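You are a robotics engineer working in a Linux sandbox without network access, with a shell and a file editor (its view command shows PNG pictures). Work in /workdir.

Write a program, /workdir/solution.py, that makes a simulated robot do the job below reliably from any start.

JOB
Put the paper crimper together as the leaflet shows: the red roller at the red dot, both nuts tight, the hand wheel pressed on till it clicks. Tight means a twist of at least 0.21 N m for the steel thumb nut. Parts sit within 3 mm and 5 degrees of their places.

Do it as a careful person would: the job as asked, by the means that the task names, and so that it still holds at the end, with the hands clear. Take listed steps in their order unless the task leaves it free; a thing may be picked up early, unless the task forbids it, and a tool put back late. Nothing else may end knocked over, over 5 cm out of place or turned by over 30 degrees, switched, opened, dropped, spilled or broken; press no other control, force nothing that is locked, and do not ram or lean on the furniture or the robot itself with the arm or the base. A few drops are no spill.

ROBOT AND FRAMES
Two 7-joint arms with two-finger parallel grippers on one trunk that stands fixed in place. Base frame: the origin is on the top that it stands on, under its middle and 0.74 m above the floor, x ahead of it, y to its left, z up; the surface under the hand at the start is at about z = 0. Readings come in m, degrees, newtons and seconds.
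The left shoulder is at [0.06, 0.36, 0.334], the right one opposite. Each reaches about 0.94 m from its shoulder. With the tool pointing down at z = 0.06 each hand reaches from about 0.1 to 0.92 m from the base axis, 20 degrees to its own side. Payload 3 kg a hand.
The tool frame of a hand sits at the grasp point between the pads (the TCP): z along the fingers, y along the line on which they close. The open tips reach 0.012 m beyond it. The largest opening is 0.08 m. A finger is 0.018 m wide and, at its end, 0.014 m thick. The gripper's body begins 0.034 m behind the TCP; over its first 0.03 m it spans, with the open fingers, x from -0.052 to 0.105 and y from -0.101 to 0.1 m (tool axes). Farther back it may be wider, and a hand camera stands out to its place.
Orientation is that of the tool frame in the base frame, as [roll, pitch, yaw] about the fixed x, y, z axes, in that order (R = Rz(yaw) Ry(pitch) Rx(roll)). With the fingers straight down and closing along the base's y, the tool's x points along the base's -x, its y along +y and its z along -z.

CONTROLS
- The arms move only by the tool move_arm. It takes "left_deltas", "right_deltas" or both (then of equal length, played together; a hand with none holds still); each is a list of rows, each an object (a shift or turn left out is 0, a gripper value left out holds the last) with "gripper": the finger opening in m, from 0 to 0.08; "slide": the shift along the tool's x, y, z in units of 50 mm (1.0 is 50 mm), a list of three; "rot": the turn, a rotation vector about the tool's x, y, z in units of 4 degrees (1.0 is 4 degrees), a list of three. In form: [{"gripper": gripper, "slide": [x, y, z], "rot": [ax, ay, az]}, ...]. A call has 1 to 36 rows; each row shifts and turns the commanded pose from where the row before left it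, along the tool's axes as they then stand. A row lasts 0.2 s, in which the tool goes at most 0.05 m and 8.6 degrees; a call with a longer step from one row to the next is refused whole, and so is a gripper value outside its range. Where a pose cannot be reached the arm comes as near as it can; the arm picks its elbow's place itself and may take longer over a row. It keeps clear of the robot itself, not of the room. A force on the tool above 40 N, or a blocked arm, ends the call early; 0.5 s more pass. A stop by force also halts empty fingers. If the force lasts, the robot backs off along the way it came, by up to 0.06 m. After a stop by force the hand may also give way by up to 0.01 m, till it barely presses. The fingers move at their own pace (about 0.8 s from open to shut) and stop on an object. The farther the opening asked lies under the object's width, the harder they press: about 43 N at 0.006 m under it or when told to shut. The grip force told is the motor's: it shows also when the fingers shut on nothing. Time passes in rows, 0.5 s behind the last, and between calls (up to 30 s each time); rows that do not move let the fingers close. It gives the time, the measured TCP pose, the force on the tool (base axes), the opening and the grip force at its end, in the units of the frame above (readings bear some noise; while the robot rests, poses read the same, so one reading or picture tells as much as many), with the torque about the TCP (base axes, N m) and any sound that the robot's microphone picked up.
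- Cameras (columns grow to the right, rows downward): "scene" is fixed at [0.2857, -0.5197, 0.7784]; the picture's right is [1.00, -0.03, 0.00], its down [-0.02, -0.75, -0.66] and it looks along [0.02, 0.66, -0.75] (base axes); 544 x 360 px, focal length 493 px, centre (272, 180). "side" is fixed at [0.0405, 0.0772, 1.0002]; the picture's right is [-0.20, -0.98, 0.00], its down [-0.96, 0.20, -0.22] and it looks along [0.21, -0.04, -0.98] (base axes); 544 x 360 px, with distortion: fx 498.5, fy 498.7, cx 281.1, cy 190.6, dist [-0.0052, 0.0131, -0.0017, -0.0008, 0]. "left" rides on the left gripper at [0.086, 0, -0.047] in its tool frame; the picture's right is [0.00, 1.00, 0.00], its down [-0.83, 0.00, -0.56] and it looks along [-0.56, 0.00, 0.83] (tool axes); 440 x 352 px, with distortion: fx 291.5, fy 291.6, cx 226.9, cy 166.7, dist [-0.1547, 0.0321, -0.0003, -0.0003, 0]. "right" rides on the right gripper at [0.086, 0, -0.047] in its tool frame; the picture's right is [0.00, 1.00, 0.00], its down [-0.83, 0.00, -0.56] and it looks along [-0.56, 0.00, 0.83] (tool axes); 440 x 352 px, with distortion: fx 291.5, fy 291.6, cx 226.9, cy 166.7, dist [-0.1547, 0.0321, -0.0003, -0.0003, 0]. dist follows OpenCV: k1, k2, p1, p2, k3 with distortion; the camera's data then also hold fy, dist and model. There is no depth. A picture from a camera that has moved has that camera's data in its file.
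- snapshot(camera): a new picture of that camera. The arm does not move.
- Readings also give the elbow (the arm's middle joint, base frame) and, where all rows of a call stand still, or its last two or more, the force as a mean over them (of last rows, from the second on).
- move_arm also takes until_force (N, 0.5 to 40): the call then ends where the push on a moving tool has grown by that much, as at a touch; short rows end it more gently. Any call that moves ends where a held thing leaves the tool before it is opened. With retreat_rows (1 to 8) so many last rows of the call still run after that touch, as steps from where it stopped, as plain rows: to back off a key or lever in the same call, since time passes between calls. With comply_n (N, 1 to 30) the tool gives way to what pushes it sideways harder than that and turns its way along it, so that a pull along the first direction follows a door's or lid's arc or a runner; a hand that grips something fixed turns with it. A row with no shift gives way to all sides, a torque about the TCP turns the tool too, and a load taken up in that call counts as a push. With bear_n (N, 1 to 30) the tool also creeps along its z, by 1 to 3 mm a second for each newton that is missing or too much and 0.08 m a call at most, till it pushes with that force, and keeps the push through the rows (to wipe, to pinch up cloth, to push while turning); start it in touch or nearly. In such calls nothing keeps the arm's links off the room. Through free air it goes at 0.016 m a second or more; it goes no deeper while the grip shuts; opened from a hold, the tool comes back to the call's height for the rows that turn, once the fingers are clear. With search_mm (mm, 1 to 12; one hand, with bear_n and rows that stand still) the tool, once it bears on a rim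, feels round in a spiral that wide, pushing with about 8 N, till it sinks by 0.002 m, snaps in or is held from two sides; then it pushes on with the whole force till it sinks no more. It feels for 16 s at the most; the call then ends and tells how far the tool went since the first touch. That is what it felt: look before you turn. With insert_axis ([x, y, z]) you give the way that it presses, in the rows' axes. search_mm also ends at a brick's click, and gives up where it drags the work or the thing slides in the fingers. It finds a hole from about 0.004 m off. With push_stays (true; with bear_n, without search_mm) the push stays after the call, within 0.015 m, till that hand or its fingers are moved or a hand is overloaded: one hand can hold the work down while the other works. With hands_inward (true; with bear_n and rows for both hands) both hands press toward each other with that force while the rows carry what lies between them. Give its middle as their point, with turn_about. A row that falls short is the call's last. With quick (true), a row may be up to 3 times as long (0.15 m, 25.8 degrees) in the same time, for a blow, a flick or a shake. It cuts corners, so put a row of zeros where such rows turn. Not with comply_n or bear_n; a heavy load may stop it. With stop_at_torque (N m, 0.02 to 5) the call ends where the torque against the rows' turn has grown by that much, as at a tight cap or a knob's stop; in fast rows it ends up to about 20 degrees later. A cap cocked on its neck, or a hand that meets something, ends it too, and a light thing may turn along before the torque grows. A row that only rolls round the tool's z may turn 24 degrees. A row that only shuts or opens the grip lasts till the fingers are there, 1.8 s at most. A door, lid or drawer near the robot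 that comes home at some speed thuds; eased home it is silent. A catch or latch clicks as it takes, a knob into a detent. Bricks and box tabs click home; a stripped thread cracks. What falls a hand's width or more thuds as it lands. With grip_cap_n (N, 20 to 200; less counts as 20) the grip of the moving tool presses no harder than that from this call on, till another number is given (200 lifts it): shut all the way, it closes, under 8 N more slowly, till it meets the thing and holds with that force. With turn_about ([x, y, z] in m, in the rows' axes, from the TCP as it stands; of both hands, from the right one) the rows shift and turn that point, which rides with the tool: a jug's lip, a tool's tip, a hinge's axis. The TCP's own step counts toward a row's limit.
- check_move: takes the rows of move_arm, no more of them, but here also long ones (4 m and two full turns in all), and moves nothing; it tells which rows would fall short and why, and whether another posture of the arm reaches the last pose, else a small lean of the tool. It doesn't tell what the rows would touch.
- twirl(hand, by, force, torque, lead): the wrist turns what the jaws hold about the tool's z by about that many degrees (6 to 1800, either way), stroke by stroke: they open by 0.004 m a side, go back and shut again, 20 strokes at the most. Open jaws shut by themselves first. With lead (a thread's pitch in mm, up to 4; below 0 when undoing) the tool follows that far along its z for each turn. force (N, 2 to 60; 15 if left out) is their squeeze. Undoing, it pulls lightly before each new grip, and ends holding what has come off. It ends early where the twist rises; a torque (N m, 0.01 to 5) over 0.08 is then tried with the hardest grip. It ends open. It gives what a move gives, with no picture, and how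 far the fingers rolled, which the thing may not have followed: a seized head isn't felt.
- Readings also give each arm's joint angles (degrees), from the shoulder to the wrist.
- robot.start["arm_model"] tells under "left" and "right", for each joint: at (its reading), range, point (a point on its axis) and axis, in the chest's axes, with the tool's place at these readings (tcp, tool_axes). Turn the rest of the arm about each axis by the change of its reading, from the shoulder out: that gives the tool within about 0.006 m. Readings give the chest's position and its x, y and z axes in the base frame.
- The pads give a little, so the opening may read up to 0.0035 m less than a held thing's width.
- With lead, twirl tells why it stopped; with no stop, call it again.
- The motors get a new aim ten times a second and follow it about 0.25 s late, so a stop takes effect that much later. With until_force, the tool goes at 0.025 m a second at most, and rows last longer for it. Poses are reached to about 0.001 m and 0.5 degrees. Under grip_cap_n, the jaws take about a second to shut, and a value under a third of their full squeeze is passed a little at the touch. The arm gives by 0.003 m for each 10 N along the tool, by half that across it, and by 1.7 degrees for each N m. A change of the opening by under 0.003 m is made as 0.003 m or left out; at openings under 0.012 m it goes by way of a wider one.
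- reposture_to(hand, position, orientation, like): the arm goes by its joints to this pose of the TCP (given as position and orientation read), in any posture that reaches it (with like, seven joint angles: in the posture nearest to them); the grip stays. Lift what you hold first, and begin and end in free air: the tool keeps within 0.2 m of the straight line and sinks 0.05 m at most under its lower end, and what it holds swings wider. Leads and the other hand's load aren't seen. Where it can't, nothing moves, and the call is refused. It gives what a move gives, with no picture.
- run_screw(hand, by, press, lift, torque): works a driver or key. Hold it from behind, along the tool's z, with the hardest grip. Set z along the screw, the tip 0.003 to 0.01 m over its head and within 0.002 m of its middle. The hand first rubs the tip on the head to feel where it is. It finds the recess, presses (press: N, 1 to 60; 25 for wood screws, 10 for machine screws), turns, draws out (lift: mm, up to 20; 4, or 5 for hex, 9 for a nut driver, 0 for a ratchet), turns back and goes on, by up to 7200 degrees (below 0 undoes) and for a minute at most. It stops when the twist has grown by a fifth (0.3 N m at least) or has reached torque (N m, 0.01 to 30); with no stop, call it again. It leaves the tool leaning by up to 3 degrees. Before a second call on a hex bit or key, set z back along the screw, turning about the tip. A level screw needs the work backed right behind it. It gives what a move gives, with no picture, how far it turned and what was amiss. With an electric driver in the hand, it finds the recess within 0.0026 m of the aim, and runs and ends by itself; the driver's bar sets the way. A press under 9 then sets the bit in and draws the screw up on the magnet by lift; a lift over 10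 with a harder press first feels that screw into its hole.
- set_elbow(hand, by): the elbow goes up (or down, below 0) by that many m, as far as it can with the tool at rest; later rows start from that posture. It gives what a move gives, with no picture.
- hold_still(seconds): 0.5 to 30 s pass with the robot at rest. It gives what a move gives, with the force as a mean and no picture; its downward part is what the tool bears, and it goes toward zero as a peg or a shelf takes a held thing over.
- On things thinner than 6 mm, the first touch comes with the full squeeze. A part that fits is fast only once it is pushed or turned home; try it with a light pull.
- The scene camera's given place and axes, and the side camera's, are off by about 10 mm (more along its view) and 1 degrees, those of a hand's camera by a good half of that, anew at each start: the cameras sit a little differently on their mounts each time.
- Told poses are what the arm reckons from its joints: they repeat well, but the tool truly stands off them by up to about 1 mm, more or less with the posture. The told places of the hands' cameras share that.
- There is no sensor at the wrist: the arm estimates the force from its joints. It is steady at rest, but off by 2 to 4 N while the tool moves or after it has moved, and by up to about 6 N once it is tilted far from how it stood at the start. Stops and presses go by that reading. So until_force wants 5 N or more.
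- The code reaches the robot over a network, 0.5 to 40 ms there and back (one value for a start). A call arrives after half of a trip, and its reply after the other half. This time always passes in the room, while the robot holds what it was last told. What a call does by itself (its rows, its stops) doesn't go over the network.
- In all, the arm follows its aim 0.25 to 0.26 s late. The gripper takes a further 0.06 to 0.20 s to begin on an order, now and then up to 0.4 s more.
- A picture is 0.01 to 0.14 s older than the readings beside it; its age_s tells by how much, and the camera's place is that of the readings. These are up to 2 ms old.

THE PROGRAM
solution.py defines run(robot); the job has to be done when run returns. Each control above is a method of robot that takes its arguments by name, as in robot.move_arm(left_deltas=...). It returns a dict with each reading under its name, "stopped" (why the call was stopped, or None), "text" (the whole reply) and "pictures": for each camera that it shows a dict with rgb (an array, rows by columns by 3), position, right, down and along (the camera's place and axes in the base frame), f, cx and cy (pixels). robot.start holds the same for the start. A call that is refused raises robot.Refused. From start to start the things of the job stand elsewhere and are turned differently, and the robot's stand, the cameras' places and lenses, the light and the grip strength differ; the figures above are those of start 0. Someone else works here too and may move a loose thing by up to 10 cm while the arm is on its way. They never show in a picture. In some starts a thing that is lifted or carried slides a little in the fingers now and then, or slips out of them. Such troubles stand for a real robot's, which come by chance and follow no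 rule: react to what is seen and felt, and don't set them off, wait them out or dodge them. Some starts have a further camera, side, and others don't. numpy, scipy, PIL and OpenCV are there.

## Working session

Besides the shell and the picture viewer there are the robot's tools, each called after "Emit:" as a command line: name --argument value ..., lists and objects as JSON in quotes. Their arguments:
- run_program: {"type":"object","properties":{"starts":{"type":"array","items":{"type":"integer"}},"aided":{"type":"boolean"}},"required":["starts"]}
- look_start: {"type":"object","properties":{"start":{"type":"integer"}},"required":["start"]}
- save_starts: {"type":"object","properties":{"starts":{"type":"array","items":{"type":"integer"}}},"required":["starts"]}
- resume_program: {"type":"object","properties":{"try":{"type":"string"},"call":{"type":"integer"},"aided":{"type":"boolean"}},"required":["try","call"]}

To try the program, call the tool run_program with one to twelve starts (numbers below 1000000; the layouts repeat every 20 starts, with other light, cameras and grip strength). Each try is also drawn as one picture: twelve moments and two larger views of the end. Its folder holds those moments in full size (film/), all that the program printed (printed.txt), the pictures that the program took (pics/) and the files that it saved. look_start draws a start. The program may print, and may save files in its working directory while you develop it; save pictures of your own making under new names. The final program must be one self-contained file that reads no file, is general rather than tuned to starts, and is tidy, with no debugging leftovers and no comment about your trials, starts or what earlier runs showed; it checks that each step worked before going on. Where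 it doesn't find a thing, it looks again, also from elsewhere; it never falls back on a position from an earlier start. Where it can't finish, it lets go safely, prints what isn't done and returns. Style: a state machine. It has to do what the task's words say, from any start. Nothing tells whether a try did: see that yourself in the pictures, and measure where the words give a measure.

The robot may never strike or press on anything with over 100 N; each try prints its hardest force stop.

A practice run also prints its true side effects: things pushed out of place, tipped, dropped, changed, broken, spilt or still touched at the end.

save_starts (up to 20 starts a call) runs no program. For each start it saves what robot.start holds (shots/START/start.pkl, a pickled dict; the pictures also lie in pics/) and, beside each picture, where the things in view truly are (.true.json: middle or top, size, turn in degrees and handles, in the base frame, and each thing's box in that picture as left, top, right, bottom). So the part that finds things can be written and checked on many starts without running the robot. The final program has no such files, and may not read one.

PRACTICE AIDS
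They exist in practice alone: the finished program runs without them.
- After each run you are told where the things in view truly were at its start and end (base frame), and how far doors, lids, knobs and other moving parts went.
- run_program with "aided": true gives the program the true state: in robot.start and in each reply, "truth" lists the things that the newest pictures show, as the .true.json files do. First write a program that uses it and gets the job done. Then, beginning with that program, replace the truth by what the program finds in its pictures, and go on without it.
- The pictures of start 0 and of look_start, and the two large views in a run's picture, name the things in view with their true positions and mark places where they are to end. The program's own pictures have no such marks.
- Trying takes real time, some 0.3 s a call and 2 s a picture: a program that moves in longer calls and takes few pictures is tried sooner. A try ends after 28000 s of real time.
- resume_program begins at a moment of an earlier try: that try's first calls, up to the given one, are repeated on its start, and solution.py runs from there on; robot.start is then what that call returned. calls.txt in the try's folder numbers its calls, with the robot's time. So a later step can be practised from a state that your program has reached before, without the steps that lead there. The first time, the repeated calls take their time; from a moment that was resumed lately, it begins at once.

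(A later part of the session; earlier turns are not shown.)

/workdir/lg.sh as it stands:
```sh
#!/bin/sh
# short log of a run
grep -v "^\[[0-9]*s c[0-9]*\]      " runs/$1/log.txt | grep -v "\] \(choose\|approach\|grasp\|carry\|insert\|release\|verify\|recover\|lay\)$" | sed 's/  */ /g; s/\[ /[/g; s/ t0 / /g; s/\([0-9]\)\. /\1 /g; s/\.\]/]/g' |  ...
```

Emit:
run_program --starts '[19,33,38,28,26,29]' --aided true

```text
start 19: the program ran to its end; ended at 909 s after 401 calls; force stops 0; side effects: none; picture: runs/039_start19/film.png
truly, at the start (base frame, m): brass bush middle [0.343, 0.305, 0.008], turned 116.0 degrees; brass bush middle [0.49, 0.234, 0.008], turned -4.0 degrees; spacer sleeve middle [0.486, 0.368, 0.066], turned -92.0 degrees; idle roller middle [0.458, 0.155, 0.055], turned 126.0 degrees; brass bush middle [0.356, 0.079, 0.008], turned 156.0 degrees; brass bush middle [0.31, 0.21, 0.008], turned -175.0 degrees; spacer sleeve middle [0.473, -0.107, 0.066], turned -94.0 degrees; drive roller middle [0.317, -0.023, 0.015], turned -94.0 degrees; bearing plate middle [0.247, 0.086, 0.005], turned -95.0 degrees; steel thumb nut middle [0.293, 0.256, 0.009], turned -106.0 degrees; steel thumb nut middle [0.26, -0.083, 0.009], turned 52.0 degrees; hand wheel middle [0.486, 0.031, 0.014], turned 77.0 degrees; paper crimper leaflet middle [0.639, 0.09, 0.133], turned -88.0 degrees; parts block middle [0.454, 0.338, 0.022], turned -92.0 degrees; parts block middle [0.444, -0.074, 0.022], turned -94.0 degrees
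truly, at the end (base frame, m): brass bush middle [0.408, 0.11, 0.019], turned 148.0 degrees; brass bush middle [0.408, 0.141, 0.109], turned 45.0 degrees; spacer sleeve middle [0.408, 0.191, 0.058], turned 87.0 degrees; idle roller middle [0.408, 0.14, 0.062], turned -164.0 degrees; brass bush middle [0.408, 0.14, 0.019], turned -154.0 degrees; brass bush middle [0.409, 0.11, 0.109], turned -126.0 degrees; spacer sleeve middle [0.408, 0.059, 0.058], turned -45.0 degrees; drive roller middle [0.409, 0.11, 0.069], turned 73.0 degrees; bearing plate middle [0.408, 0.126, 0.103], turned -90.0 degrees; steel thumb nut middle [0.408, 0.059, 0.117], turned -141.0 degrees; steel thumb nut middle [0.408, 0.191, 0.117], turned 24.0 degrees; hand wheel middle [0.409, 0.11, 0.133], turned 66.0 degrees
lower bush: in place
lower bush: in place
red roller: in place
idle roller: in place
sleeve: in place
sleeve: in place
plate: in place
upper bush: in place
upper bush: in place
thumb nut: in place
thumb nut: in place
hand wheel: in place
The crimper is put together.

start 33: the program ran to its end; ended at 1013 s after 435 calls; force stops 0; side effects: none; picture: runs/039_start33/film.png
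truly, at the start (base frame, m): brass bush middle [0.261, 0.245, 0.026], turned -126.0 degrees; brass bush middle [0.36, 0.375, 0.008], turned 134.0 degrees; spacer sleeve middle [0.461, 0.367, 0.066], turned -100.0 degrees; idle roller middle [0.391, 0.315, 0.061], turned -154.0 degrees; brass bush middle [0.224, 0.112, 0.008], turned -31.0 degrees; brass bush middle [0.337, -0.16, 0.008], turned -20.0 degrees; spacer sleeve middle [0.501, -0.13, 0.066], turned -89.0 degrees; drive roller middle [0.512, 0.026, 0.062], turned 166.0 degrees; bearing plate middle [0.28, 0.038, 0.005], turned 130.0 degrees; steel thumb nut middle [0.265, 0.251, 0.009], turned -150.0 degrees; steel thumb nut middle [0.314, -0.104, 0.009], turned 113.0 degrees; hand wheel middle [0.491, 0.122, 0.014], turned 124.0 degrees; paper crimper leaflet middle [0.648, 0.133, 0.133], turned -91.0 degrees; parts block middle [0.425, 0.342, 0.022], turned -100.0 degrees; parts block middle [0.469, -0.1, 0.022], turned -89.0 degrees; brass thumb nut middle [0.508, -0.28, 0.009], turned 90.0 degrees
truly, at the end (base frame, m): brass bush middle [0.408, 0.109, 0.019], turned -91.0 degrees; brass bush middle [0.408, 0.109, 0.109], turned 0.0 degrees; spacer sleeve middle [0.408, 0.191, 0.058], turned 90.0 degrees; idle roller middle [0.408, 0.141, 0.062], turned -83.0 degrees; brass bush middle [0.408, 0.141, 0.019], turned 78.0 degrees; brass bush middle [0.408, 0.141, 0.109], turned 30.0 degrees; spacer sleeve middle [0.408, 0.059, 0.058], turned -39.0 degrees; drive roller middle [0.408, 0.109, 0.069], turned 175.0 degrees; bearing plate middle [0.408, 0.125, 0.103], turned 89.0 degrees; steel thumb nut middle [0.408, 0.191, 0.117], turned 167.0 degrees; steel thumb nut middle [0.408, 0.059, 0.117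], turned 89.0 degrees; hand wheel middle [0.408, 0.109, 0.133], turned -38.0 degrees
lower bush: in place
lower bush: in place
red roller: in place
idle roller: in place
sleeve: in place
sleeve: in place
plate: in place
upper bush: in place
upper bush: in place
thumb nut: in place
thumb nut: in place
hand wheel: in place
The crimper is put together.

start 38: the program ran to its end; ended at 1533 s after 729 calls; force stops 1, the hardest at 41 N; side effects: none; picture: runs/039_start38/film.png
truly, at the start (base frame, m): brass bush middle [0.289, 0.275, 0.008], turned -116.0 degrees; brass bush middle [0.497, 0.214, 0.008], turned 10.0 degrees; spacer sleeve middle [0.483, 0.342, 0.066], turned -87.0 degrees; idle roller middle [0.414, 0.206, 0.055], turned 110.0 degrees; brass bush middle [0.365, 0.02, 0.008], turned -20.0 degrees; brass bush middle [0.382, -0.036, 0.008], turned 86.0 degrees; spacer sleeve middle [0.471, -0.19, 0.066], turned -99.0 degrees; drive roller middle [0.44, -0.014, 0.062], turned -60.0 degrees; bearing plate middle [0.281, 0.126, 0.005], turned -76.0 degrees; steel thumb nut middle [0.344, 0.249, 0.009], turned -143.0 degrees; steel thumb nut middle [0.337, -0.056, 0.009], turned 22.0 degrees; hand wheel middle [0.48, 0.077, 0.014], turned -93.0 degrees; paper crimper leaflet middle [0.643, 0.111, 0.133], turned -88.0 degrees; parts block middle [0.445, -0.155, 0.022], turned -99.0 degrees; parts block middle [0.453, 0.31, 0.022], turned -87.0 degrees; heart tile middle [0.378, -0.283, 0.013], turned -86.0 degrees
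truly, at the end (base frame, m): brass bush middle [0.408, 0.09, 0.019], turned 107.0 degrees; brass bush middle [0.408, 0.059, 0.109], turned 30.0 degrees; spacer sleeve middle [0.408, 0.141, 0.058], turned -67.0 degrees; idle roller middle [0.408, 0.09, 0.062], turned 179.0 degrees; brass bush middle [0.408, 0.06, 0.019], turned -160.0 degrees; brass bush middle [0.408, 0.091, 0.109], turned -113.0 degrees; spacer sleeve middle [0.408, 0.009, 0.058], turned -49.0 degrees; drive roller middle [0.408, 0.059, 0.069], turned -59.0 degrees; bearing plate middle [0.408, 0.075, 0.103], turned -90.0 degrees; steel thumb nut middle [0.408, 0.141, 0.117], turned 132.0 degrees; steel thumb nut middle [0.408, 0.009, 0.117], turned -14.0 degrees; hand wheel middle [0.408, 0.059, 0.133], turned 75.0 degrees
lower bush: in place
lower bush: in place
red roller: in place
idle roller: in place
sleeve: in place
sleeve: in place
plate: in place
upper bush: in place
upper bush: in place
thumb nut: in place
thumb nut: in place
carry: the right hand did not arrive (stopped in row 5 (right hand): the held thing left the tool; the commanded pose is now the measured one)
choose: there is no way to bring the hand wheel to its place
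choose: there is no way to bring the hand wheel to its place
verify: the hand wheel is not in its place
carry: the left arm was stopped on its way (stopped (left hand): the held thing left the tool; the commanded pose is now the measured one)
carry: the left arm was stopped on its way (stopped (left hand): the held thing left the tool; the commanded pose is now the measured one)
hand wheel: in place
The crimper is put together.
Not confirmed: the hand wheel was pressed hard, but no click was heard.

start 28: the program ran to its end; ended at 1155 s after 541 calls; force stops 0; side effects: none; picture: runs/039_start28/film.png
truly, at the start (base frame, m): brass bush middle [0.244, 0.315, 0.008], turned -178.0 degrees; brass bush middle [0.464, 0.102, 0.008], turned 26.0 degrees; spacer sleeve middle [0.461, 0.447, 0.066], turned -86.0 degrees; idle roller middle [0.377, 0.322, 0.055], turned -77.0 degrees; brass bush middle [0.299, -0.063, 0.008], turned -12.0 degrees; brass bush middle [0.327, -0.009, 0.008], turned 12.0 degrees; spacer sleeve middle [0.468, -0.103, 0.066], turned -96.0 degrees; drive roller middle [0.473, 0.032, 0.062], turned 44.0 degrees; bearing plate middle [0.226, 0.12, 0.005], turned -122.0 degrees; steel thumb nut middle [0.317, 0.428, 0.009], turned -171.0 degrees; steel thumb nut middle [0.317, -0.083, 0.009], turned 19.0 degrees; hand wheel middle [0.488, 0.187, 0.014], turned -79.0 degrees; paper crimper leaflet middle [0.645, 0.179, 0.133], turned -92.0 degrees; parts block middle [0.44, -0.069, 0.022], turned -96.0 degrees; parts block middle [0.432, 0.414, 0.022], turned -86.0 degrees; brass thumb nut middle [0.508, -0.23, 0.009], turned 90.0 degrees
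truly, at the end (base frame, m): brass bush middle [0.409, 0.16, 0.109], turned 90.0 degrees; brass bush middle [0.408, 0.191, 0.109], turned 34.0 degrees; spacer sleeve middle [0.407, 0.241, 0.058], turned -56.0 degrees; idle roller middle [0.408, 0.191, 0.062], turned -7.0 degrees; brass bush middle [0.408, 0.191, 0.019], turned 118.0 degrees; brass bush middle [0.408, 0.16, 0.019], turned 83.0 degrees; spacer sleeve middle [0.408, 0.109, 0.058], turned -47.0 degrees; drive roller middle [0.408, 0.16, 0.069], turned 43.0 degrees; bearing plate middle [0.409, 0.175, 0.103], turned -90.0 degrees; steel thumb nut middle [0.408, 0.241, 0.117], turned 114.0 degrees; steel thumb nut middle [0.408, 0.109, 0.117], turned -5.0 degrees; hand wheel middle [0.408, 0.16, 0.133], turned 100.0 degrees
lower bush: in place
lower bush: in place
red roller: in place
idle roller: in place
sleeve: in place
sleeve: in place
plate: in place
upper bush: in place
upper bush: in place
thumb nut: in place
inspect: no nut shows where one was expected
choose: no nut is found
thumb nut: in place
hand wheel: in place
The crimper is put together.

start 26: the program ran to its end; ended at 724 s after 432 calls; force stops 9, the hardest at 53 N; side effects: none; picture: runs/039_start26/film.png
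truly, at the start (base frame, m): brass bush middle [0.339, 0.073, 0.026], turned -96.0 degrees; brass bush middle [0.325, 0.216, 0.008], turned 31.0 degrees; spacer sleeve middle [0.42, 0.324, 0.066], turned -87.0 degrees; idle roller middle [0.493, 0.354, 0.055], turned -18.0 degrees; brass bush middle [0.202, -0.097, 0.008], turned -28.0 degrees; brass bush middle [0.328, 0.013, 0.026], turned -115.0 degrees; spacer sleeve middle [0.335, -0.202, 0.066], turned -89.0 degrees; drive roller middle [0.397, 0.003, 0.062], turned -90.0 degrees; bearing plate middle [0.17, 0.092, 0.005], turned 33.0 degrees; steel thumb nut middle [0.197, 0.24, 0.009], turned -135.0 degrees; steel thumb nut middle [0.314, -0.061, 0.009], turned -125.0 degrees; hand wheel middle [0.421, 0.17, 0.014], turned -165.0 degrees; paper crimper leaflet middle [0.582, 0.067, 0.133], turned -88.0 degrees; parts block middle [0.391, 0.291, 0.022], turned -87.0 degrees
truly, at the end (base frame, m): brass bush middle [0.358, 0.091, 0.019], turned 64.0 degrees; brass bush middle [0.325, 0.216, 0.008], turned 31.0 degrees; spacer sleeve middle [0.357, 0.141, 0.058], turned -127.0 degrees; idle roller middle [0.357, 0.09, 0.062], turned -139.0 degrees; brass bush middle [0.358, 0.06, 0.019], turned 141.0 degrees; brass bush middle [0.328, 0.013, 0.026], turned -115.0 degrees; spacer sleeve middle [0.358, 0.009, 0.058], turned 141.0 degrees; drive roller middle [0.358, 0.059, 0.069], turned -90.0 degrees; bearing plate middle [0.358, 0.075, 0.103], turned -90.0 degrees; steel thumb nut middle [0.197, 0.24, 0.009], turned -135.0 degrees; steel thumb nut middle [0.314, -0.061, 0.009], turned -125.0 degrees; hand wheel middle [0.421, 0.17, 0.014], turned -165.0 degrees
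lower bush: in place
lower bush: in place
red roller: in place
idle roller: in place
sleeve: in place
sleeve: in place
plate: in place
approach: the right hand did not arrive (stopped in row 5 (right hand): the force on the tool passed its limit at 42 N (the readings are from after the stop); the commanded pose is now the measured one)
approach: the right hand did not arrive (stopped in row 5 (right hand): the force on the tool passed its limit at 40 N (the readings are from after the stop); the commanded pose is now the measured one)
approach: the right hand did not arrive (stopped in row 5 (right hand): the force on the tool passed its limit at 40 N (the readings are from after the stop); the commanded pose is now the measured one)
approach: the right hand did not arrive (stopped in row 5 (right hand): the force on the tool passed its limit at 40 N (the readings are from after the stop); the commanded pose is now the measured one)
approach: the right hand did not arrive (stopped in row 5 (right hand): the force on the tool passed its limit at 49 N (the readings are from after the stop); the commanded pose is now the measured one)
approach: the right hand did not arrive (stopped in row 5 (right hand): the force on the tool passed its limit at 40 N (the readings are from after the stop); the commanded pose is now the measured one)
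approach: the right hand did not arrive (stopped in row 5 (right hand): the force on the tool passed its limit at 40 N (the readings are from after the stop); the commanded pose is now the measured one)
approach: the right hand did not arrive (stopped in row 5 (right hand): the force on the tool passed its limit at 53 N (the readings are from after the stop); the commanded pose is now the measured one)
approach: the right hand did not arrive (stopped in row 5 (right hand): the force on the tool passed its limit at 40 N (the readings are from after the stop); the commanded pose is now the measured one)
Not done: upper bush, upper bush, thumb nut, thumb nut, hand wheel.

start 29: the program ran to its end; ended at 1180 s after 564 calls; force stops 0; side effects: none; picture: runs/039_start29/film.png
truly, at the start (base frame, m): brass bush middle [0.286, 0.323, 0.008], turned 129.0 degrees; brass bush middle [0.457, 0.019, 0.01], turned -60.0 degrees; spacer sleeve middle [0.417, 0.411, 0.066], turned -67.0 degrees; idle roller middle [0.492, 0.266, 0.055], turned -7.0 degrees; brass bush middle [0.407, 0.181, 0.026], turned 15.0 degrees; brass bush middle [0.3, -0.096, 0.018], turned -56.0 degrees; spacer sleeve middle [0.476, -0.079, 0.066], turned -88.0 degrees; drive roller middle [0.512, 0.091, 0.015], turned -11.0 degrees; bearing plate middle [0.284, -0.028, 0.005], turned 115.0 degrees; steel thumb nut middle [0.285, 0.253, 0.009], turned -106.0 degrees; steel thumb nut middle [0.412, 0.046, 0.009], turned 73.0 degrees; hand wheel middle [0.482, 0.137, 0.014], turned -148.0 degrees; parts block middle [0.4, 0.371, 0.022], turned -67.0 degrees; paper crimper leaflet middle [0.639, 0.175, 0.133], turned -90.0 degrees; parts block middle [0.444, -0.05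, 0.022], turned -88.0 degrees; brass thumb nut middle [0.508, -0.23, 0.009], turned 90.0 degrees
truly, at the end (base frame, m): brass bush middle [0.409, 0.159, 0.109], turned 165.0 degrees; brass bush middle [0.408, 0.19, 0.109], turned -85.0 degrees; spacer sleeve middle [0.408, 0.241, 0.058], turned -88.0 degrees; idle roller middle [0.408, 0.19, 0.062], turned 63.0 degrees; brass bush middle [0.408, 0.159, 0.019], turned 52.0 degrees; brass bush middle [0.408, 0.19, 0.019], turned -166.0 degrees; spacer sleeve middle [0.408, 0.109, 0.058], turned -38.0 degrees; drive roller middle [0.409, 0.159, 0.069], turned -11.0 degrees; bearing plate middle [0.408, 0.175, 0.103], turned 89.0 degrees; steel thumb nut middle [0.408, 0.109, 0.117], turned -154.0 degrees; steel thumb nut middle [0.408, 0.241, 0.117], turned 45.0 degrees; hand wheel middle [0.409, 0.159, 0.133], turned 58.0 degrees
lower bush: in place
lower bush: in place
red roller: in place
idle roller: in place
sleeve: in place
sleeve: in place
plate: in place
upper bush: in place
upper bush: in place
thumb nut: in place
approach: the nut is no longer where it was
thumb nut: in place
hand wheel: in place
The crimper is put together.
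```

```bash
cd /workdir && ls && wc -l src/* && ./lg.sh 039_start26 200 | tail -80
```

```text
__pycache__
build.sh
cal.pkl
cam.py
data.py
dev.py
dev_collect.py
dims.py
draw.py
dry.py
ed.py
ex0.py
ex1.py
k.py
lg.sh
lib0.py
mont.py
o1
o2
pics
rl.py
runs
shots
show.py
solution.py
src
src_ctx3
start0
t1.py
t10.py
t11.py
t12.py
t13.py
t14.py
t2.py
t20.py
t21.py
t22.py
t23.py
t24.py
t25.py
t26.py
t27.py
t28.py
t29.py
t3.py
t30.py
t31.py
t32.py
t33.py
t34.py
t35.py
t36.py
t37.py
t38.py
t39.py
t4.py
t40.py
t5.py
t6.py
t7.py
t8.py
t9.py
t_kin.py
truth.py
tw.sh
v
why.py
   110 src/00_head.py
    29 src/05_dims.py
   147 src/10_view.py
   195 src/15_shapes.py
   142 src/20_fit.py
   294 src/25_find.py
    85 src/40_kin.py
   115 src/45_arm.py
   128 src/50_room.py
   231 src/55_plan.py
    49 src/60_travel.py
   211 src/70_bench.py
   180 src/75_errands.py
   401 src/80_job.py
  2317 total
[360s c34] PLAN 22s right bush[338.9 73.4 26 ] s0.68 -> ('lower bush', 15.5) cost 3.4 hold [0 0 14] | yaw80 pit-0 o35 c0.0 | yaw-120 pit-0 o35 c2.2
[371s c40] err [-0.1 0.4 0 ]
[383s c52] sag 0.0 [-0.1 -0 0.1]
[387s c53] over seat [0.4 -0.9 -0.2]
[389s c56] seating 0.76 bush[357.7 91 19 ] s0.68 1
[389s c56] seating 0.76 bush[357.7 91 19 ] s1.00 1
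[389s c56] true seat [0.3 -1 0 ] 0
[460s c56] PLAN 71s left bush[201.8 -96.7 8 ] s0.68 -> ('lower bush', -15.5) cost 7.2 hold [0.5 0 14 ] | yaw130 pit8 o35 c0.9 | yaw-60 pit8 o35 c3.6
[471s c65] err [-0.4 0.8 0 ]
[481s c76] over seat [0.4 -0.8 0.1]
[482s c79] seating 0.73 bush[357.7 60 19 ] s0.68 1
[482s c79] seating 0.73 bush[357.7 60 19 ] s1.00 1
[482s c79] true seat [0.3 0 0 ] 0
[484s c79] PLAN 2s left red roller[396.9 3.2 62 ] s0.68 -> ('red roller', -15.5) cost 0.2 hold [0 0 47] | yaw-0 pit-0 o22 c0.0 | yaw-0 pit-0 o22 c0.0
[488s c87] err [-0.1 0.7 0 ]
[496s c98] over seat [0.4 -0.5 -0 ]
[497s c101] seating 0.59 red roller[357.7 60 69 ] s0.68 1
[498s c101] seating 0.59 red roller[357.7 60 69 ] s1.00 1
[498s c101] true seat [0.3 -1 0 ] 0
[500s c101] PLAN 2s left idle roller[493.4 354.9 55 ] s0.43 -> ('idle roller', 15.5) cost 0.5 hold [0 0 49] | yaw-0 pit-0 o22 c0.0 | yaw-120 pit-0 o22 c0.3
[504s c109] err [0.6 0.6 0 ]
[513s c120] over seat [-0.1 -0.8 0.1]
[515s c123] seating 0.56 idle roller[357.7 91 62 ] s0.43 1
[515s c123] seating 0.56 idle roller[357.7 91 62 ] s1.00 1
[515s c123] true seat [-0.7 -1 0 ] 0
[518s c123] PLAN 3s left sleeve[334.9 -201.8 66 ] s0.87 -> ('sleeve', -66) cost 1.8 hold [0 0 39] | yaw-0 pit-0 o32 c0.1 | yaw-130 pit-0 o32 c1.3
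[526s c131] err [0.7 0.7 0 ]
[536s c142] over seat [0.6 -0.3 -0.2]
[538s c145] seating 0.68 sleeve[357.7 9.5 58 ] s0.87 1
[538s c145] seating 0.68 sleeve[357.7 9.5 58 ] s1.00 1
[538s c145] true seat [0.3 -0.5 0 ] 0
[540s c145] PLAN 2s left sleeve[419.7 325 66 ] s0.83 -> ('sleeve', 66) cost 2.2 hold [-4.6 0 38.7] | yaw-0 pit-8 o32 c0.3 | yaw-40 pit-8 o32 c1.5
[544s c153] err [0.1 1.1 0 ]
[554s c164] over seat [-0.1 0.1 0 ]
[556s c167] seating 0.60 sleeve[357.7 141.5 58 ] s0.83 1
[556s c167] seating 0.60 sleeve[357.7 141.5 58 ] s1.00 1
[556s c167] true seat [-0.7 -0.5 0 ] 0
[559s c167] PLAN 3s right plate[169.7 92.7 5 ] s0.75 -> ('plate', 0) cost 2.7 hold [0 0 8.5] | yaw-147 pit-0 o54 c1.2 | yaw90 pit-0 o54 c0.0
[564s c176] err [0 -0.1 0 ]
[579s c187] over seat [0.5 0.2 0.1]
[580s c190] seating 0.63 plate[357.7 75.5 103 ] s0.75 1
[580s c190] seating 0.63 plate[357.7 75.5 103 ] s1.00 1
[580s c190] true seat [0.3 0.5 -0 ] 0
[596s c190] PLAN 16s right bush[327.7 13 26 ] s0.76 -> table[210 10 8] cost 9.8 hold [-2.6 0 12.8] | yaw-160 pit-48 o35 c4.1 | yaw-90 pit-48 o35 c4.5
[603s c197] SETBACK the right hand did not arrive (stopped in row 5 (right hand): the force on the tool passed its limit at 42 N (the readings are from after the stop); the commanded pose is now the m
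[604s c199] survey
[619s c221] walls [690.1 534 ] dot True base [357.7 75.5 9 ] 90.0 hand wheel[420.7 170 13.5] s0.53; bush[327.5 13 26 ] s0.76; bush[324.8 216 8 ] t180 s0.71; nut[314 -60.8 9 ] s0.67; nut[196.9 240.9 9 
[641s c221] PLAN 23s right bush[327.5 13 26 ] s0.76 -> table[210 10 8] cost 9.8 hold [-2.6 0 12.8] | yaw-160 pit-48 o35 c4.1 | yaw-90 pit-48 o35 c4.5
[649s c226] SETBACK the right hand did not arrive (stopped in row 5 (right hand): the force on the tool passed its limit at 40 N (the readings are from after the stop); the commanded pose is now the m
[650s c228] survey
[665s c250] walls [690.1 534 ] dot True base [357.7 75.5 9 ] 90.0 hand wheel[420.5 169.8 13.5] s0.53; bush[327.6 13 26 ] s0.76; bush[324.8 215.8 8 ] t180 s0.71; nut[314.1 -60.8 9 ] s0.67; nut[196.9 24
[677s c250] PLAN 12s right bush[327.6 13 26 ] s0.76 -> table[210 10 8] cost 9.8 hold [-2.6 0 12.8] | yaw-160 pit-48 o35 c4.1 | yaw-90 pit-48 o35 c4.5
[688s c255] SETBACK the right hand did not arrive (stopped in row 5 (right hand): the force on the tool passed its limit at 40 N (the readings are from after the stop); the commanded pose is now the m
[689s c257] survey
[704s c279] walls [690.1 534 ] dot True base [357.7 75.5 9 ] 90.0 hand wheel[420.6 169.7 13.5] s0.53; bush[327.6 12.9 26 ] s0.76; bush[324.7 215.9 8 ] t180 s0.71; nut[314 -60.8 9 ] s0.67; nut[196.9 24
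[719s c279] PLAN 15s right bush[327.6 12.9 26 ] s0.76 -> table[210 10 8] cost 9.8 hold [-2.6 0 12.8] | yaw-160 pit-48 o35 c4.1 | yaw-90 pit-48 o35 c4.5
[727s c284] SETBACK the right hand did not arrive (stopped in row 5 (right hand): the force on the tool passed its limit at 40 N (the readings are from after the stop); the commanded pose is now the m
[728s c286] survey
[743s c308] walls [690.1 534 ] dot True base [357.7 75.5 9 ] 90.0 hand wheel[420.7 169.8 13.5] s0.53; bush[327.6 13 26 ] s0.76; bush[324.7 215.8 8 ] t180 s0.71; nut[314 -60.7 9 ] s0.67; nut[196.9 240.
[756s c308] PLAN 13s right bush[327.6 13 26 ] s0.76 -> table[210 10 8] cost 9.8 hold [-2.6 0 12.8] | yaw-160 pit-48 o35 c4.1 | yaw-90 pit-48 o35 c4.5
[762s c313] SETBACK the right hand did not arrive (stopped in row 5 (right hand): the force on the tool passed its limit at 49 N (the readings are from after the stop); the commanded pose is now the m
[764s c315] survey
[778s c337] walls [690.1 534 ] dot True base [357.7 75.5 9 ] 90.0 hand wheel[420.5 170 13.5] s0.53; bush[327.5 13.1 26 ] s0.76; bush[324.7 215.9 8 ] t180 s0.71; nut[314 -60.7 9 ] s0.67; nut[196.9 241 
[791s c337] PLAN 13s right bush[327.5 13.1 26 ] s0.76 -> table[210 10 8] cost 9.8 hold [-2.6 0 12.8] | yaw-160 pit-48 o35 c4.1 | yaw-90 pit-48 o35 c4.5
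[798s c342] SETBACK the right hand did not arrive (stopped in row 5 (right hand): the force on the tool passed its limit at 40 N (the readings are from after the stop); the commanded pose is now the m
[799s c344] survey
[813s c366] walls [690.1 534 ] dot True base [357.7 75.5 9 ] 90.0 hand wheel[420.7 169.8 13.5] s0.53; bush[327.7 13 26 ] s0.76; bush[324.8 215.9 8 ] t180 s0.71; nut[314 -60.8 9 ] s0.67; nut[196.9 241 
[825s c366] PLAN 12s right bush[327.7 13 26 ] s0.76 -> table[210 10 8] cost 9.8 hold [-2.6 0 12.8] | yaw-160 pit-48 o35 c4.1 | yaw-90 pit-48 o35 c4.5
[831s c371] SETBACK the right hand did not arrive (stopped in row 5 (right hand): the force on the tool passed its limit at 40 N (the readings are from after the stop); the commanded pose is now the m
[832s c373] survey
[846s c395] walls [690.1 534 ] dot True base [357.7 75.5 9 ] 90.0 hand wheel[420.6 169.9 13.5] s0.53; bush[327.7 13.1 26 ] s0.76; bush[324.8 215.9 8 ] t180 s0.71; nut[314 -60.7 9 ] s0.67; nut[196.9 24
[857s c395] PLAN 11s right bush[327.7 13.1 26 ] s0.76 -> table[210 10 8] cost 10.2 hold [-2.6 0 12.8] | yaw-160 pit-48 o35 c4.5 | yaw-90 pit-48 o35 c4.5
[863s c400] SETBACK the right hand did not arrive (stopped in row 5 (right hand): the force on the tool passed its limit at 53 N (the readings are from after the stop); the commanded pose is now the m
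[865s c402] survey
[880s c424] walls [690.1 534 ] dot True base [357.7 75.5 9 ] 90.0 hand wheel[420.5 169.7 13.5] s0.53; bush[327.6 12.9 26 ] s0.76; bush[324.8 215.7 8 ] t180 s0.71; nut[314 -60.7 9 ] s0.67; nut[196.9 24
[890s c424] PLAN 10s right bush[327.6 12.9 26 ] s0.76 -> table[210 10 8] cost 9.8 hold [-2.6 0 12.8] | yaw-160 pit-48 o35 c4.1 | yaw-90 pit-48 o35 c4.5
[896s c429] SETBACK the right hand did not arrive (stopped in row 5 (right hand): the force on the tool passed its limit at 40 N (the readings are from after the stop); the commanded pose is now the m
[896s c429] give_up
[896s c429] finish
[898s c432] END cpu 277
```

```bash
cd /workdir && cat src/80_job*
```

```text
# ---------------------------------------------------------------- the job

PATIENCE = 8            # setbacks or detours in a row after which the job is given up
SEATED = 2 * MM         # how far over its seat a part may rest
TOUCH = 7               # N
TIGHT = 0.21            # N m
THREAD = 1.25 * MM      # the pitch of the studs


class Job:
    """A state machine: each state is a method that does one thing and gives the next state."""

    def __init__(self, robot):
        self.robot = robot
        self.left, self.right = Arm(robot, "left"), Arm(robot, "right")
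        self.left.twin, self.right.twin = self.right, self.left
        self.arm = self.right
        self.bench = Bench()
        self.errand = None
        self.suspect = None
        self.held = None
        self.hold = None
        self.setbacks = 0
        self.detours = 0
        self.searches = 0
        self.pulls = 0
        self.firm = 0
        self.doubts = []

    def run(self):
        state = self.begin
        while state:
            try:
                state = state()
            except (Setback, ValueError, self.robot.Refused) as trouble:
                print(f"{state.__name__}: {trouble}")
                self.setbacks += 1
                state = self.recover if self.setbacks <= PATIENCE else self.give_up

    # -- helpers

    @property
    def plan(self):
        return self.errand.plan

    def arms(self):
        """What it costs to use each arm."""
        return {self.arm: 0.0, self.arm.twin: 1.5}

    def park(self, arm):
        if np.abs(arm.q - arm.parked).max() > 3:
            travel(arm, arm.chain.forward(arm.parked)[0], arm.parked, self.bench.around())

    def use(self, arm):
        self.park(arm.twin)
        self.arm = arm

    def make_round(self, arm):
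        """Pictures of the whole bench."""
        self.use(arm)
        swivel, stops = ROUNDS[arm.name]
        poses = [Pose(np.array([x, y, 0.3 + 0.015 * (self.searches % 3)]), tool_axes(yaw, -10 - 6 * (self.searches % 3)))
                 for x, y, yaw in stops]
        travel(arm, poses[0], arm.chain.posture(poses[0], swivel), self.bench.around())
        arm.grip(0.08)
        views = []
        for pose in poses:
            arm.feel(pose, 0.045)
            views.append(arm.look())
        return views

    def look_closely(self, thing):
        """Pictures of a thing from several sides."""
        stops = viewpoints(self.bench, thing, self.arm)
        if len(stops) < 2 and len(other := viewpoints(self.bench, thing, self.arm.twin)) > len(stops):
            self.use(self.arm.twin)
            stops = other
        views = []
        for stance in stops:
            travel(self.arm, stance.tool, stance.q, self.bench.around())
            descend(self.arm, stance, 0.0)
            views.append(self.arm.look())
        return views

    def still_holding(self):
        return abs(self.arm.opening - self.hold.width) < self.hold.play

    def held_now(self):
        """The held part where it is now."""
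        if not self.still_holding():
            raise Setback(f"the {self.held.shape.name} is not in the hand")
        self.held.pose = self.arm.tool @ self.hold.pose
        return self.held

    def tool_for(self, pose):
        """The hand's pose that has the held part at this pose, its foot exactly so even if the hand leans."""
        tool = pose @ self.hold.pose.inverse()
        foot = self.hold.pose.place(-self.held.shape.half * Z)
        return tool.shifted((self.arm.aim.R - self.arm.tool.R) @ foot)

    def let_go(self):
        """Opens the fingers and rises off the part, which is a thing on the bench again."""
        thing, self.held = self.held_now(), None
        self.bench.things.append(thing)
        self.arm.grip(self.plan.put.opening)
        return thing

    def is_down(self):
        """Whether the held part is as low as its seat lets it go, allowing for a slide in the fingers."""
        thing = self.held_now()
        over = thing.pose.p[2] - self.plan.put.thing.p[2] - (SEATED if thing.shape.half < 0.03 else 4 * SEATED)
        if 0 < over < 0.012:
            drop = sag(thing, self.arm.look())
            if drop > 1.5 * MM:
                self.hold.pose = self.hold.pose.shifted(-drop * self.arm.tool.R[2])
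                over -= drop
        return over < 0

    def twists(self, middle):
        """Turns the nut on in small steps with the hardest grip, and gives the twist after each as felt in letting go.

        The pads carry most on the nut's flats, so the steps sweep over some of these.
        """
        arm = self.arm
        arm.move(Pose(middle.p, middle.R @ about(Z, -35)))
        for angle in range(-28, 36, 7):
            arm.grip(0.0)
            arm.feel(Pose(middle.p, middle.R @ about(Z, angle)), 2 * MM, sweep=3.6)
            strained = arm.moment
            arm.grip(self.plan.put.opening)
            yield (strained - arm.moment)[2]

    def clicked(self):
        return any(word in self.arm.heard for word in ("snap", "click"))

    def back_off(self, thing):
        self.arm.move(self.arm.aim.shifted(max(0.045, thing.top + 0.03 - self.arm.tool.p[2]) * Z), 0.012)

    # -- finding out

    def begin(self):
        """Gets to know the bench and the cameras."""
        views = self.make_round(self.left) + self.make_round(self.right)
        if not self.bench.learn(views):
            self.searches += 1
            raise Setback("the crimper's base is not found")
        self.bench.complete(views)
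        self.bench.clutter = find_clutter(views, self.bench.things)
        return self.choose

    def survey(self):
        """Looks over the bench again: first with the arm at work, and with the other if a part is still missing."""
        self.searches += 1
        bench, views = self.bench, []
        for arm in (self.arm, self.arm.twin):
            views += self.make_round(arm)
            bench.check(views)
            bench.check_crimper(views)
            bench.complete(views)
            if not any(map(bench.missing, KIT)):
                break
        return self.choose

    def inspect(self):
        """Finds out from near how a doubtful part lies, and whether it is one at all."""
        thing, bench = self.suspect, self.bench
        views = self.look_closely(thing)
        found = find_parts(views, thing.shape, bench.others(thing), 1, [thing]) if views else [thing]
        if not found or views and found[0].score < (SUSPECTED + BELIEVED) / 2:
            bench.refute([thing])
            raise Setback(f"no {thing.shape.name} shows where one was expected")
        bench.things = [*bench.others(thing), replace(found[0], inspected=True)]
        return self.choose

    def choose(self):
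        """Decides which part goes where next."""
        seats = self.bench.open_seats()
        if not seats:
            return self.finish
        if seats[0].shape is DRIVE and not self.bench.dot_seen:
            raise Setback("the red dot is not found")
        if not self.bench.loose(seats[0].shape):
            self.bench.refuted.clear()
            raise Setback(f"no {seats[0].shape.name} is found")
        self.errand = next_errand(self.bench, seats, self.arms())
        if self.errand is None:
            self.bench.refute([part for part in self.bench.loose(seats[0].shape) if not part.inspected])
            self.left.failed, self.right.failed = [], []
            raise Setback(f"there is no way to bring the {seats[0].label} to its place")
        thing = self.plan.thing
        doubtful = thing.score < (SURE if thing.shape.is_small else BELIEVED + 0.04) or not upright(thing)
        if thing.shape.is_round and doubtful and not thing.inspected:
            self.suspect = thing
            return self.inspect
        self.detours += self.errand.seat is None
        return self.approach if self.detours <= 2 * PATIENCE else self.give_up

    # -- fetching a part

    def approach(self):
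        """Brings the open hand over the part, and makes sure that all still lies as it did."""
        arm, thing, pick, bench = self.plan.arm, self.plan.thing, self.plan.pick, self.bench
        self.use(arm)
        travel(arm, pick.tool, pick.q, bench.around())
        arm.grip(pick.opening)
        if gone := bench.check([arm.look()]):
            raise Setback(f"the {gone[0].shape.name} is no longer where it was")
        descend(arm, pick, max(0.045, thing.top + 0.03 - pick.tool.p[2]))
        view, before = arm.look(), thing.pose
        if gone := bench.check([view]):
            raise Setback(f"the {gone[0].shape.name} is no longer where it was")
        fit([thing], [on_floor(thing, 2 * MM)], [view], bench.things)
        distance, angle = before.apart(thing.pose)
        if distance > 3 * MM or angle > 8:
            self.detours += 1
            return self.choose
        change = thing.pose @ before.inverse()
        pick.tool, pick.thing = change @ pick.tool, change @ pick.thing
        return self.grasp

    def grasp(self):
        """Shuts the fingers on the part and lifts it."""
        arm, thing, pick, hold = self.arm, self.plan.thing, self.plan.pick, self.plan.hold
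        arm.move(pick.tool.shifted(max(8 * MM, thing.top + 0.015 - pick.tool.p[2]) * Z), 0.015)
        if arm.feel(pick.tool, 3 * MM, until_force=10) and arm.tool.apart(pick.tool)[0] > 2.5 * MM:
            arm.failed.append(pick.tool)
            raise Setback(f"the fingers met something beside the {thing.shape.name}")
        measured = arm.tool.inverse() @ pick.thing
        arm.grip(0.0)
        if abs(arm.opening - hold.width) > hold.play:
            thing.inspected, thing.score = False, 0.0
            raise Setback(f"the fingers did not get the {thing.shape.name}")
        # The pads centre the part and square it to themselves; in their plane it stays as it was.
        lean = rotvec_of(measured.R @ hold.pose.R.T)[1]
        place = np.array([measured.p[0], hold.pose.p[1], measured.p[2]])
        self.hold = replace(hold, pose=Pose(place, turn(lean * Y) @ hold.pose.R), width=arm.opening)
        self.held, arm.heard = thing, ""
        self.bench.things.remove(thing)
        arm.move(arm.aim.shifted(0.024 * Z), 4 * MM)
        return self.carry

    def carry(self):
        """Takes the part to above where it is to go."""
        put = self.plan.put
        travel(self.arm, put.tool, put.q, self.bench.around(), self.hold.pose.place(self.held_now().shape.skin))
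        self.held_now()
        return self.insert if self.errand.seat else self.lay

    def lay(self):
        """Sets the part down on the table, or in a hole of a parts block."""
        arm, put = self.arm, self.plan.put
        descend(arm, put, 0.015 if self.held.shape.is_small else 0.01 + SHAFT)
        arm.feel(self.tool_for(put.thing).shifted(-3 * MM * Z), 2 * MM, until_force=TOUCH - 1)
        thing = self.let_go()
        self.back_off(thing)
        thing.inspected, thing.score = False, 0.0
        if thing.foot < 5 * MM:
            thing.pose = settled(thing.shape, thing.pose).pose
        self.suspect = thing
        return self.inspect

    # -- putting it in its place

    def insert(self):
        """Lowers the part into its seat, and feels round for it where it rests too high."""
        arm, put, seat = self.arm, self.plan.put, self.errand.seat
        part = self.bench.seated(seat)
        standing = np.vstack([thing.skin for thing in self.bench.things if thing.fixed and thing.shape is not LEAFLET])
        entry = standing[level_gaps(standing, part.skin) < 3 * MM, 2].max() - part.foot - seat.slack * MM
        descend(arm, put, entry + 0.025)
        arm.move(self.tool_for(put.thing).shifted((entry + 0.012) * Z), 0.008)
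        goal = self.tool_for(put.thing)
        for reach in (0, 4, 7, 11):
            if reach:
                arm.play([{}, {}], bear_n=10, search_mm=reach, insert_axis=(-arm.tool.R[2]).tolist())
                goal = arm.aim.shifted((put.thing.p - self.held_now().pose.p) * Z)
            if not reach or not self.is_down():
                arm.feel(goal.shifted(-6 * MM * Z), (2 if entry < 0.04 else 4) * MM, until_force=TOUCH)
            if self.is_down():
                return {NUT: self.screw, WHEEL: self.press}.get(seat.shape, self.release)
        raise Setback(f"the {seat.label} does not go in")

    def screw(self):
        """Runs the nut down its stud till it resists or must be down."""
        arm, nut = self.arm, self.plan.thing
        if self.held:
            self.let_go()
            self.firm = self.pulls = 0
        start, way = arm.aim, (nut.pose.p - self.bench.seated(self.errand.seat).pose.p)[2]
        turns, stopped = arm.twirl(2.0 if way > THREAD else 1.0, THREAD, 1.4 * TIGHT, self.plan.put.opening)
        nut.pose = nut.pose.shifted(-np.clip(way, 0.0, turns * THREAD) * Z)
        arm.move(Pose(nut.pose.p - start.R @ self.hold.pose.p, start.R))
        return self.tighten if stopped or way < THREAD else self.screw

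    def tighten(self):
        """Pulls at the nut till it has twice stood more than the twist that counts as tight."""
        twists = []
        for twist in self.twists(self.arm.aim):
            twists.append(twist)
            self.firm += twist > 1.2 * TIGHT
            if self.firm == 2:
                break
        self.pulls += 1
        if self.firm < 2 and self.pulls < PATIENCE:
            return self.screw if np.mean(twists) < TIGHT / 3 else self.tighten
        if self.firm < 2:
            self.doubts.append("a thumb nut slipped in the fingers before it stood the twist asked for")
        self.back_off(self.plan.thing)
        return self.verify

    def press(self):
        """Presses the hand wheel on till it clicks, if need be with the fingertips."""
        arm = self.arm
        for force in (20, 28):
            if not self.clicked():
                arm.feel(arm.aim.shifted(-0.016 * Z), 1.5 * MM, until_force=force)
        thing = self.let_go()
        self.back_off(thing)
        if not self.clicked():
            arm.grip(0.0)
            top = Pose(thing.pose.p + (thing.shape.half + 0.012) * Z, swing(arm.aim.axis, -Z) @ arm.aim.R)
            arm.move(top.shifted(0.01 * Z))
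            arm.feel(top.shifted(-0.016 * Z), 1.5 * MM, until_force=33)
            self.back_off(thing)
        if not self.clicked():
            self.doubts.append("the hand wheel was pressed hard, but no click was heard")
        return self.verify

    def release(self):
        self.back_off(self.let_go())
        return self.verify

    def verify(self):
        """Looks whether the part sits in its place."""
        thing, seat, bench = self.plan.thing, self.errand.seat, self.bench
        part, views = bench.seated(seat), [self.arm.look()]
        thing.pose = part.pose
        if seating(thing, views, bench.things) < SUSPECTED:
            views += self.look_closely(thing)
        bench.things.remove(thing)
        if seating(part, views, bench.things) < SUSPECTED:
            raise Setback(f"the {seat.label} is not in its place")
        bench.things.append(part)
        bench.look_for_dot(views)
        print(f"{seat.label}: in place")
        self.setbacks = self.detours = 0
        return self.choose

    # -- when something goes wrong, and at the end

    def recover(self):
        """Frees the hand, laying aside what it holds, and has the bench looked at again."""
        arm, bench = self.arm, self.bench
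        if self.held and self.still_holding():
            thing, pick = self.held_now(), self.plan.pick
            if flat(arm.tool.p - pick.tool.p) < 0.01 and arm.tool.apart(pick.tool)[1] < 3 and not arm.shuns(pick.tool):
                arm.failed.append(pick.tool)
                self.errand = Errand(replace(self.plan, put=pick))
                return self.lay
            tilt = angle_between(pick.thing.axis, Z) if thing.shape.is_round else 0.0
            put = first(best_stance(arm, Goals(goals).candidates(self.hold, bench.around()))
                        for goals in (table_goals(bench, thing, [(tilt, 0.0)]), [(pick.thing, 0.0)]))
            if put is None:
                return self.give_up
            self.errand = Errand(replace(self.plan, put=put))
            return self.carry
        self.held = None
        if arm.tool.p[2] < TRAVEL_LEVEL:
            arm.grip(max(arm.opening, self.plan.pick.opening if self.errand else 0.0))
            arm.feel(arm.aim.shifted(0.04 * Z), 0.01)
        return self.survey if bench.base else self.begin

    def give_up(self):
        """Sets down what is in the hand, as softly as can be."""
        arm = self.arm
        try:
            if self.held and self.still_holding():
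                arm.feel(arm.aim.shifted(-self.held_now().foot * Z), 4 * MM, until_force=TOUCH)
                self.back_off(self.let_go())
        except (Setback, self.robot.Refused) as trouble:
            print(f"give_up: {trouble}")
        return self.finish

    def finish(self):
        """Takes the hands away and tells how the job stands."""
        for arm in (self.arm, self.arm.twin):
            try:
                self.park(arm)
            except (Setback, self.robot.Refused) as trouble:
                print(f"finish: {trouble}")
        missing = [seat.label for seat in SEATS if not (self.bench.base and self.bench.occupant(seat))]
        print(f"Not done: {', '.join(missing)}." if missing else "The crimper is put together.")
        for doubt in self.doubts:
            print(f"Not confirmed: {doubt}.")
        return None


def run(robot):
    Job(robot).run()
```

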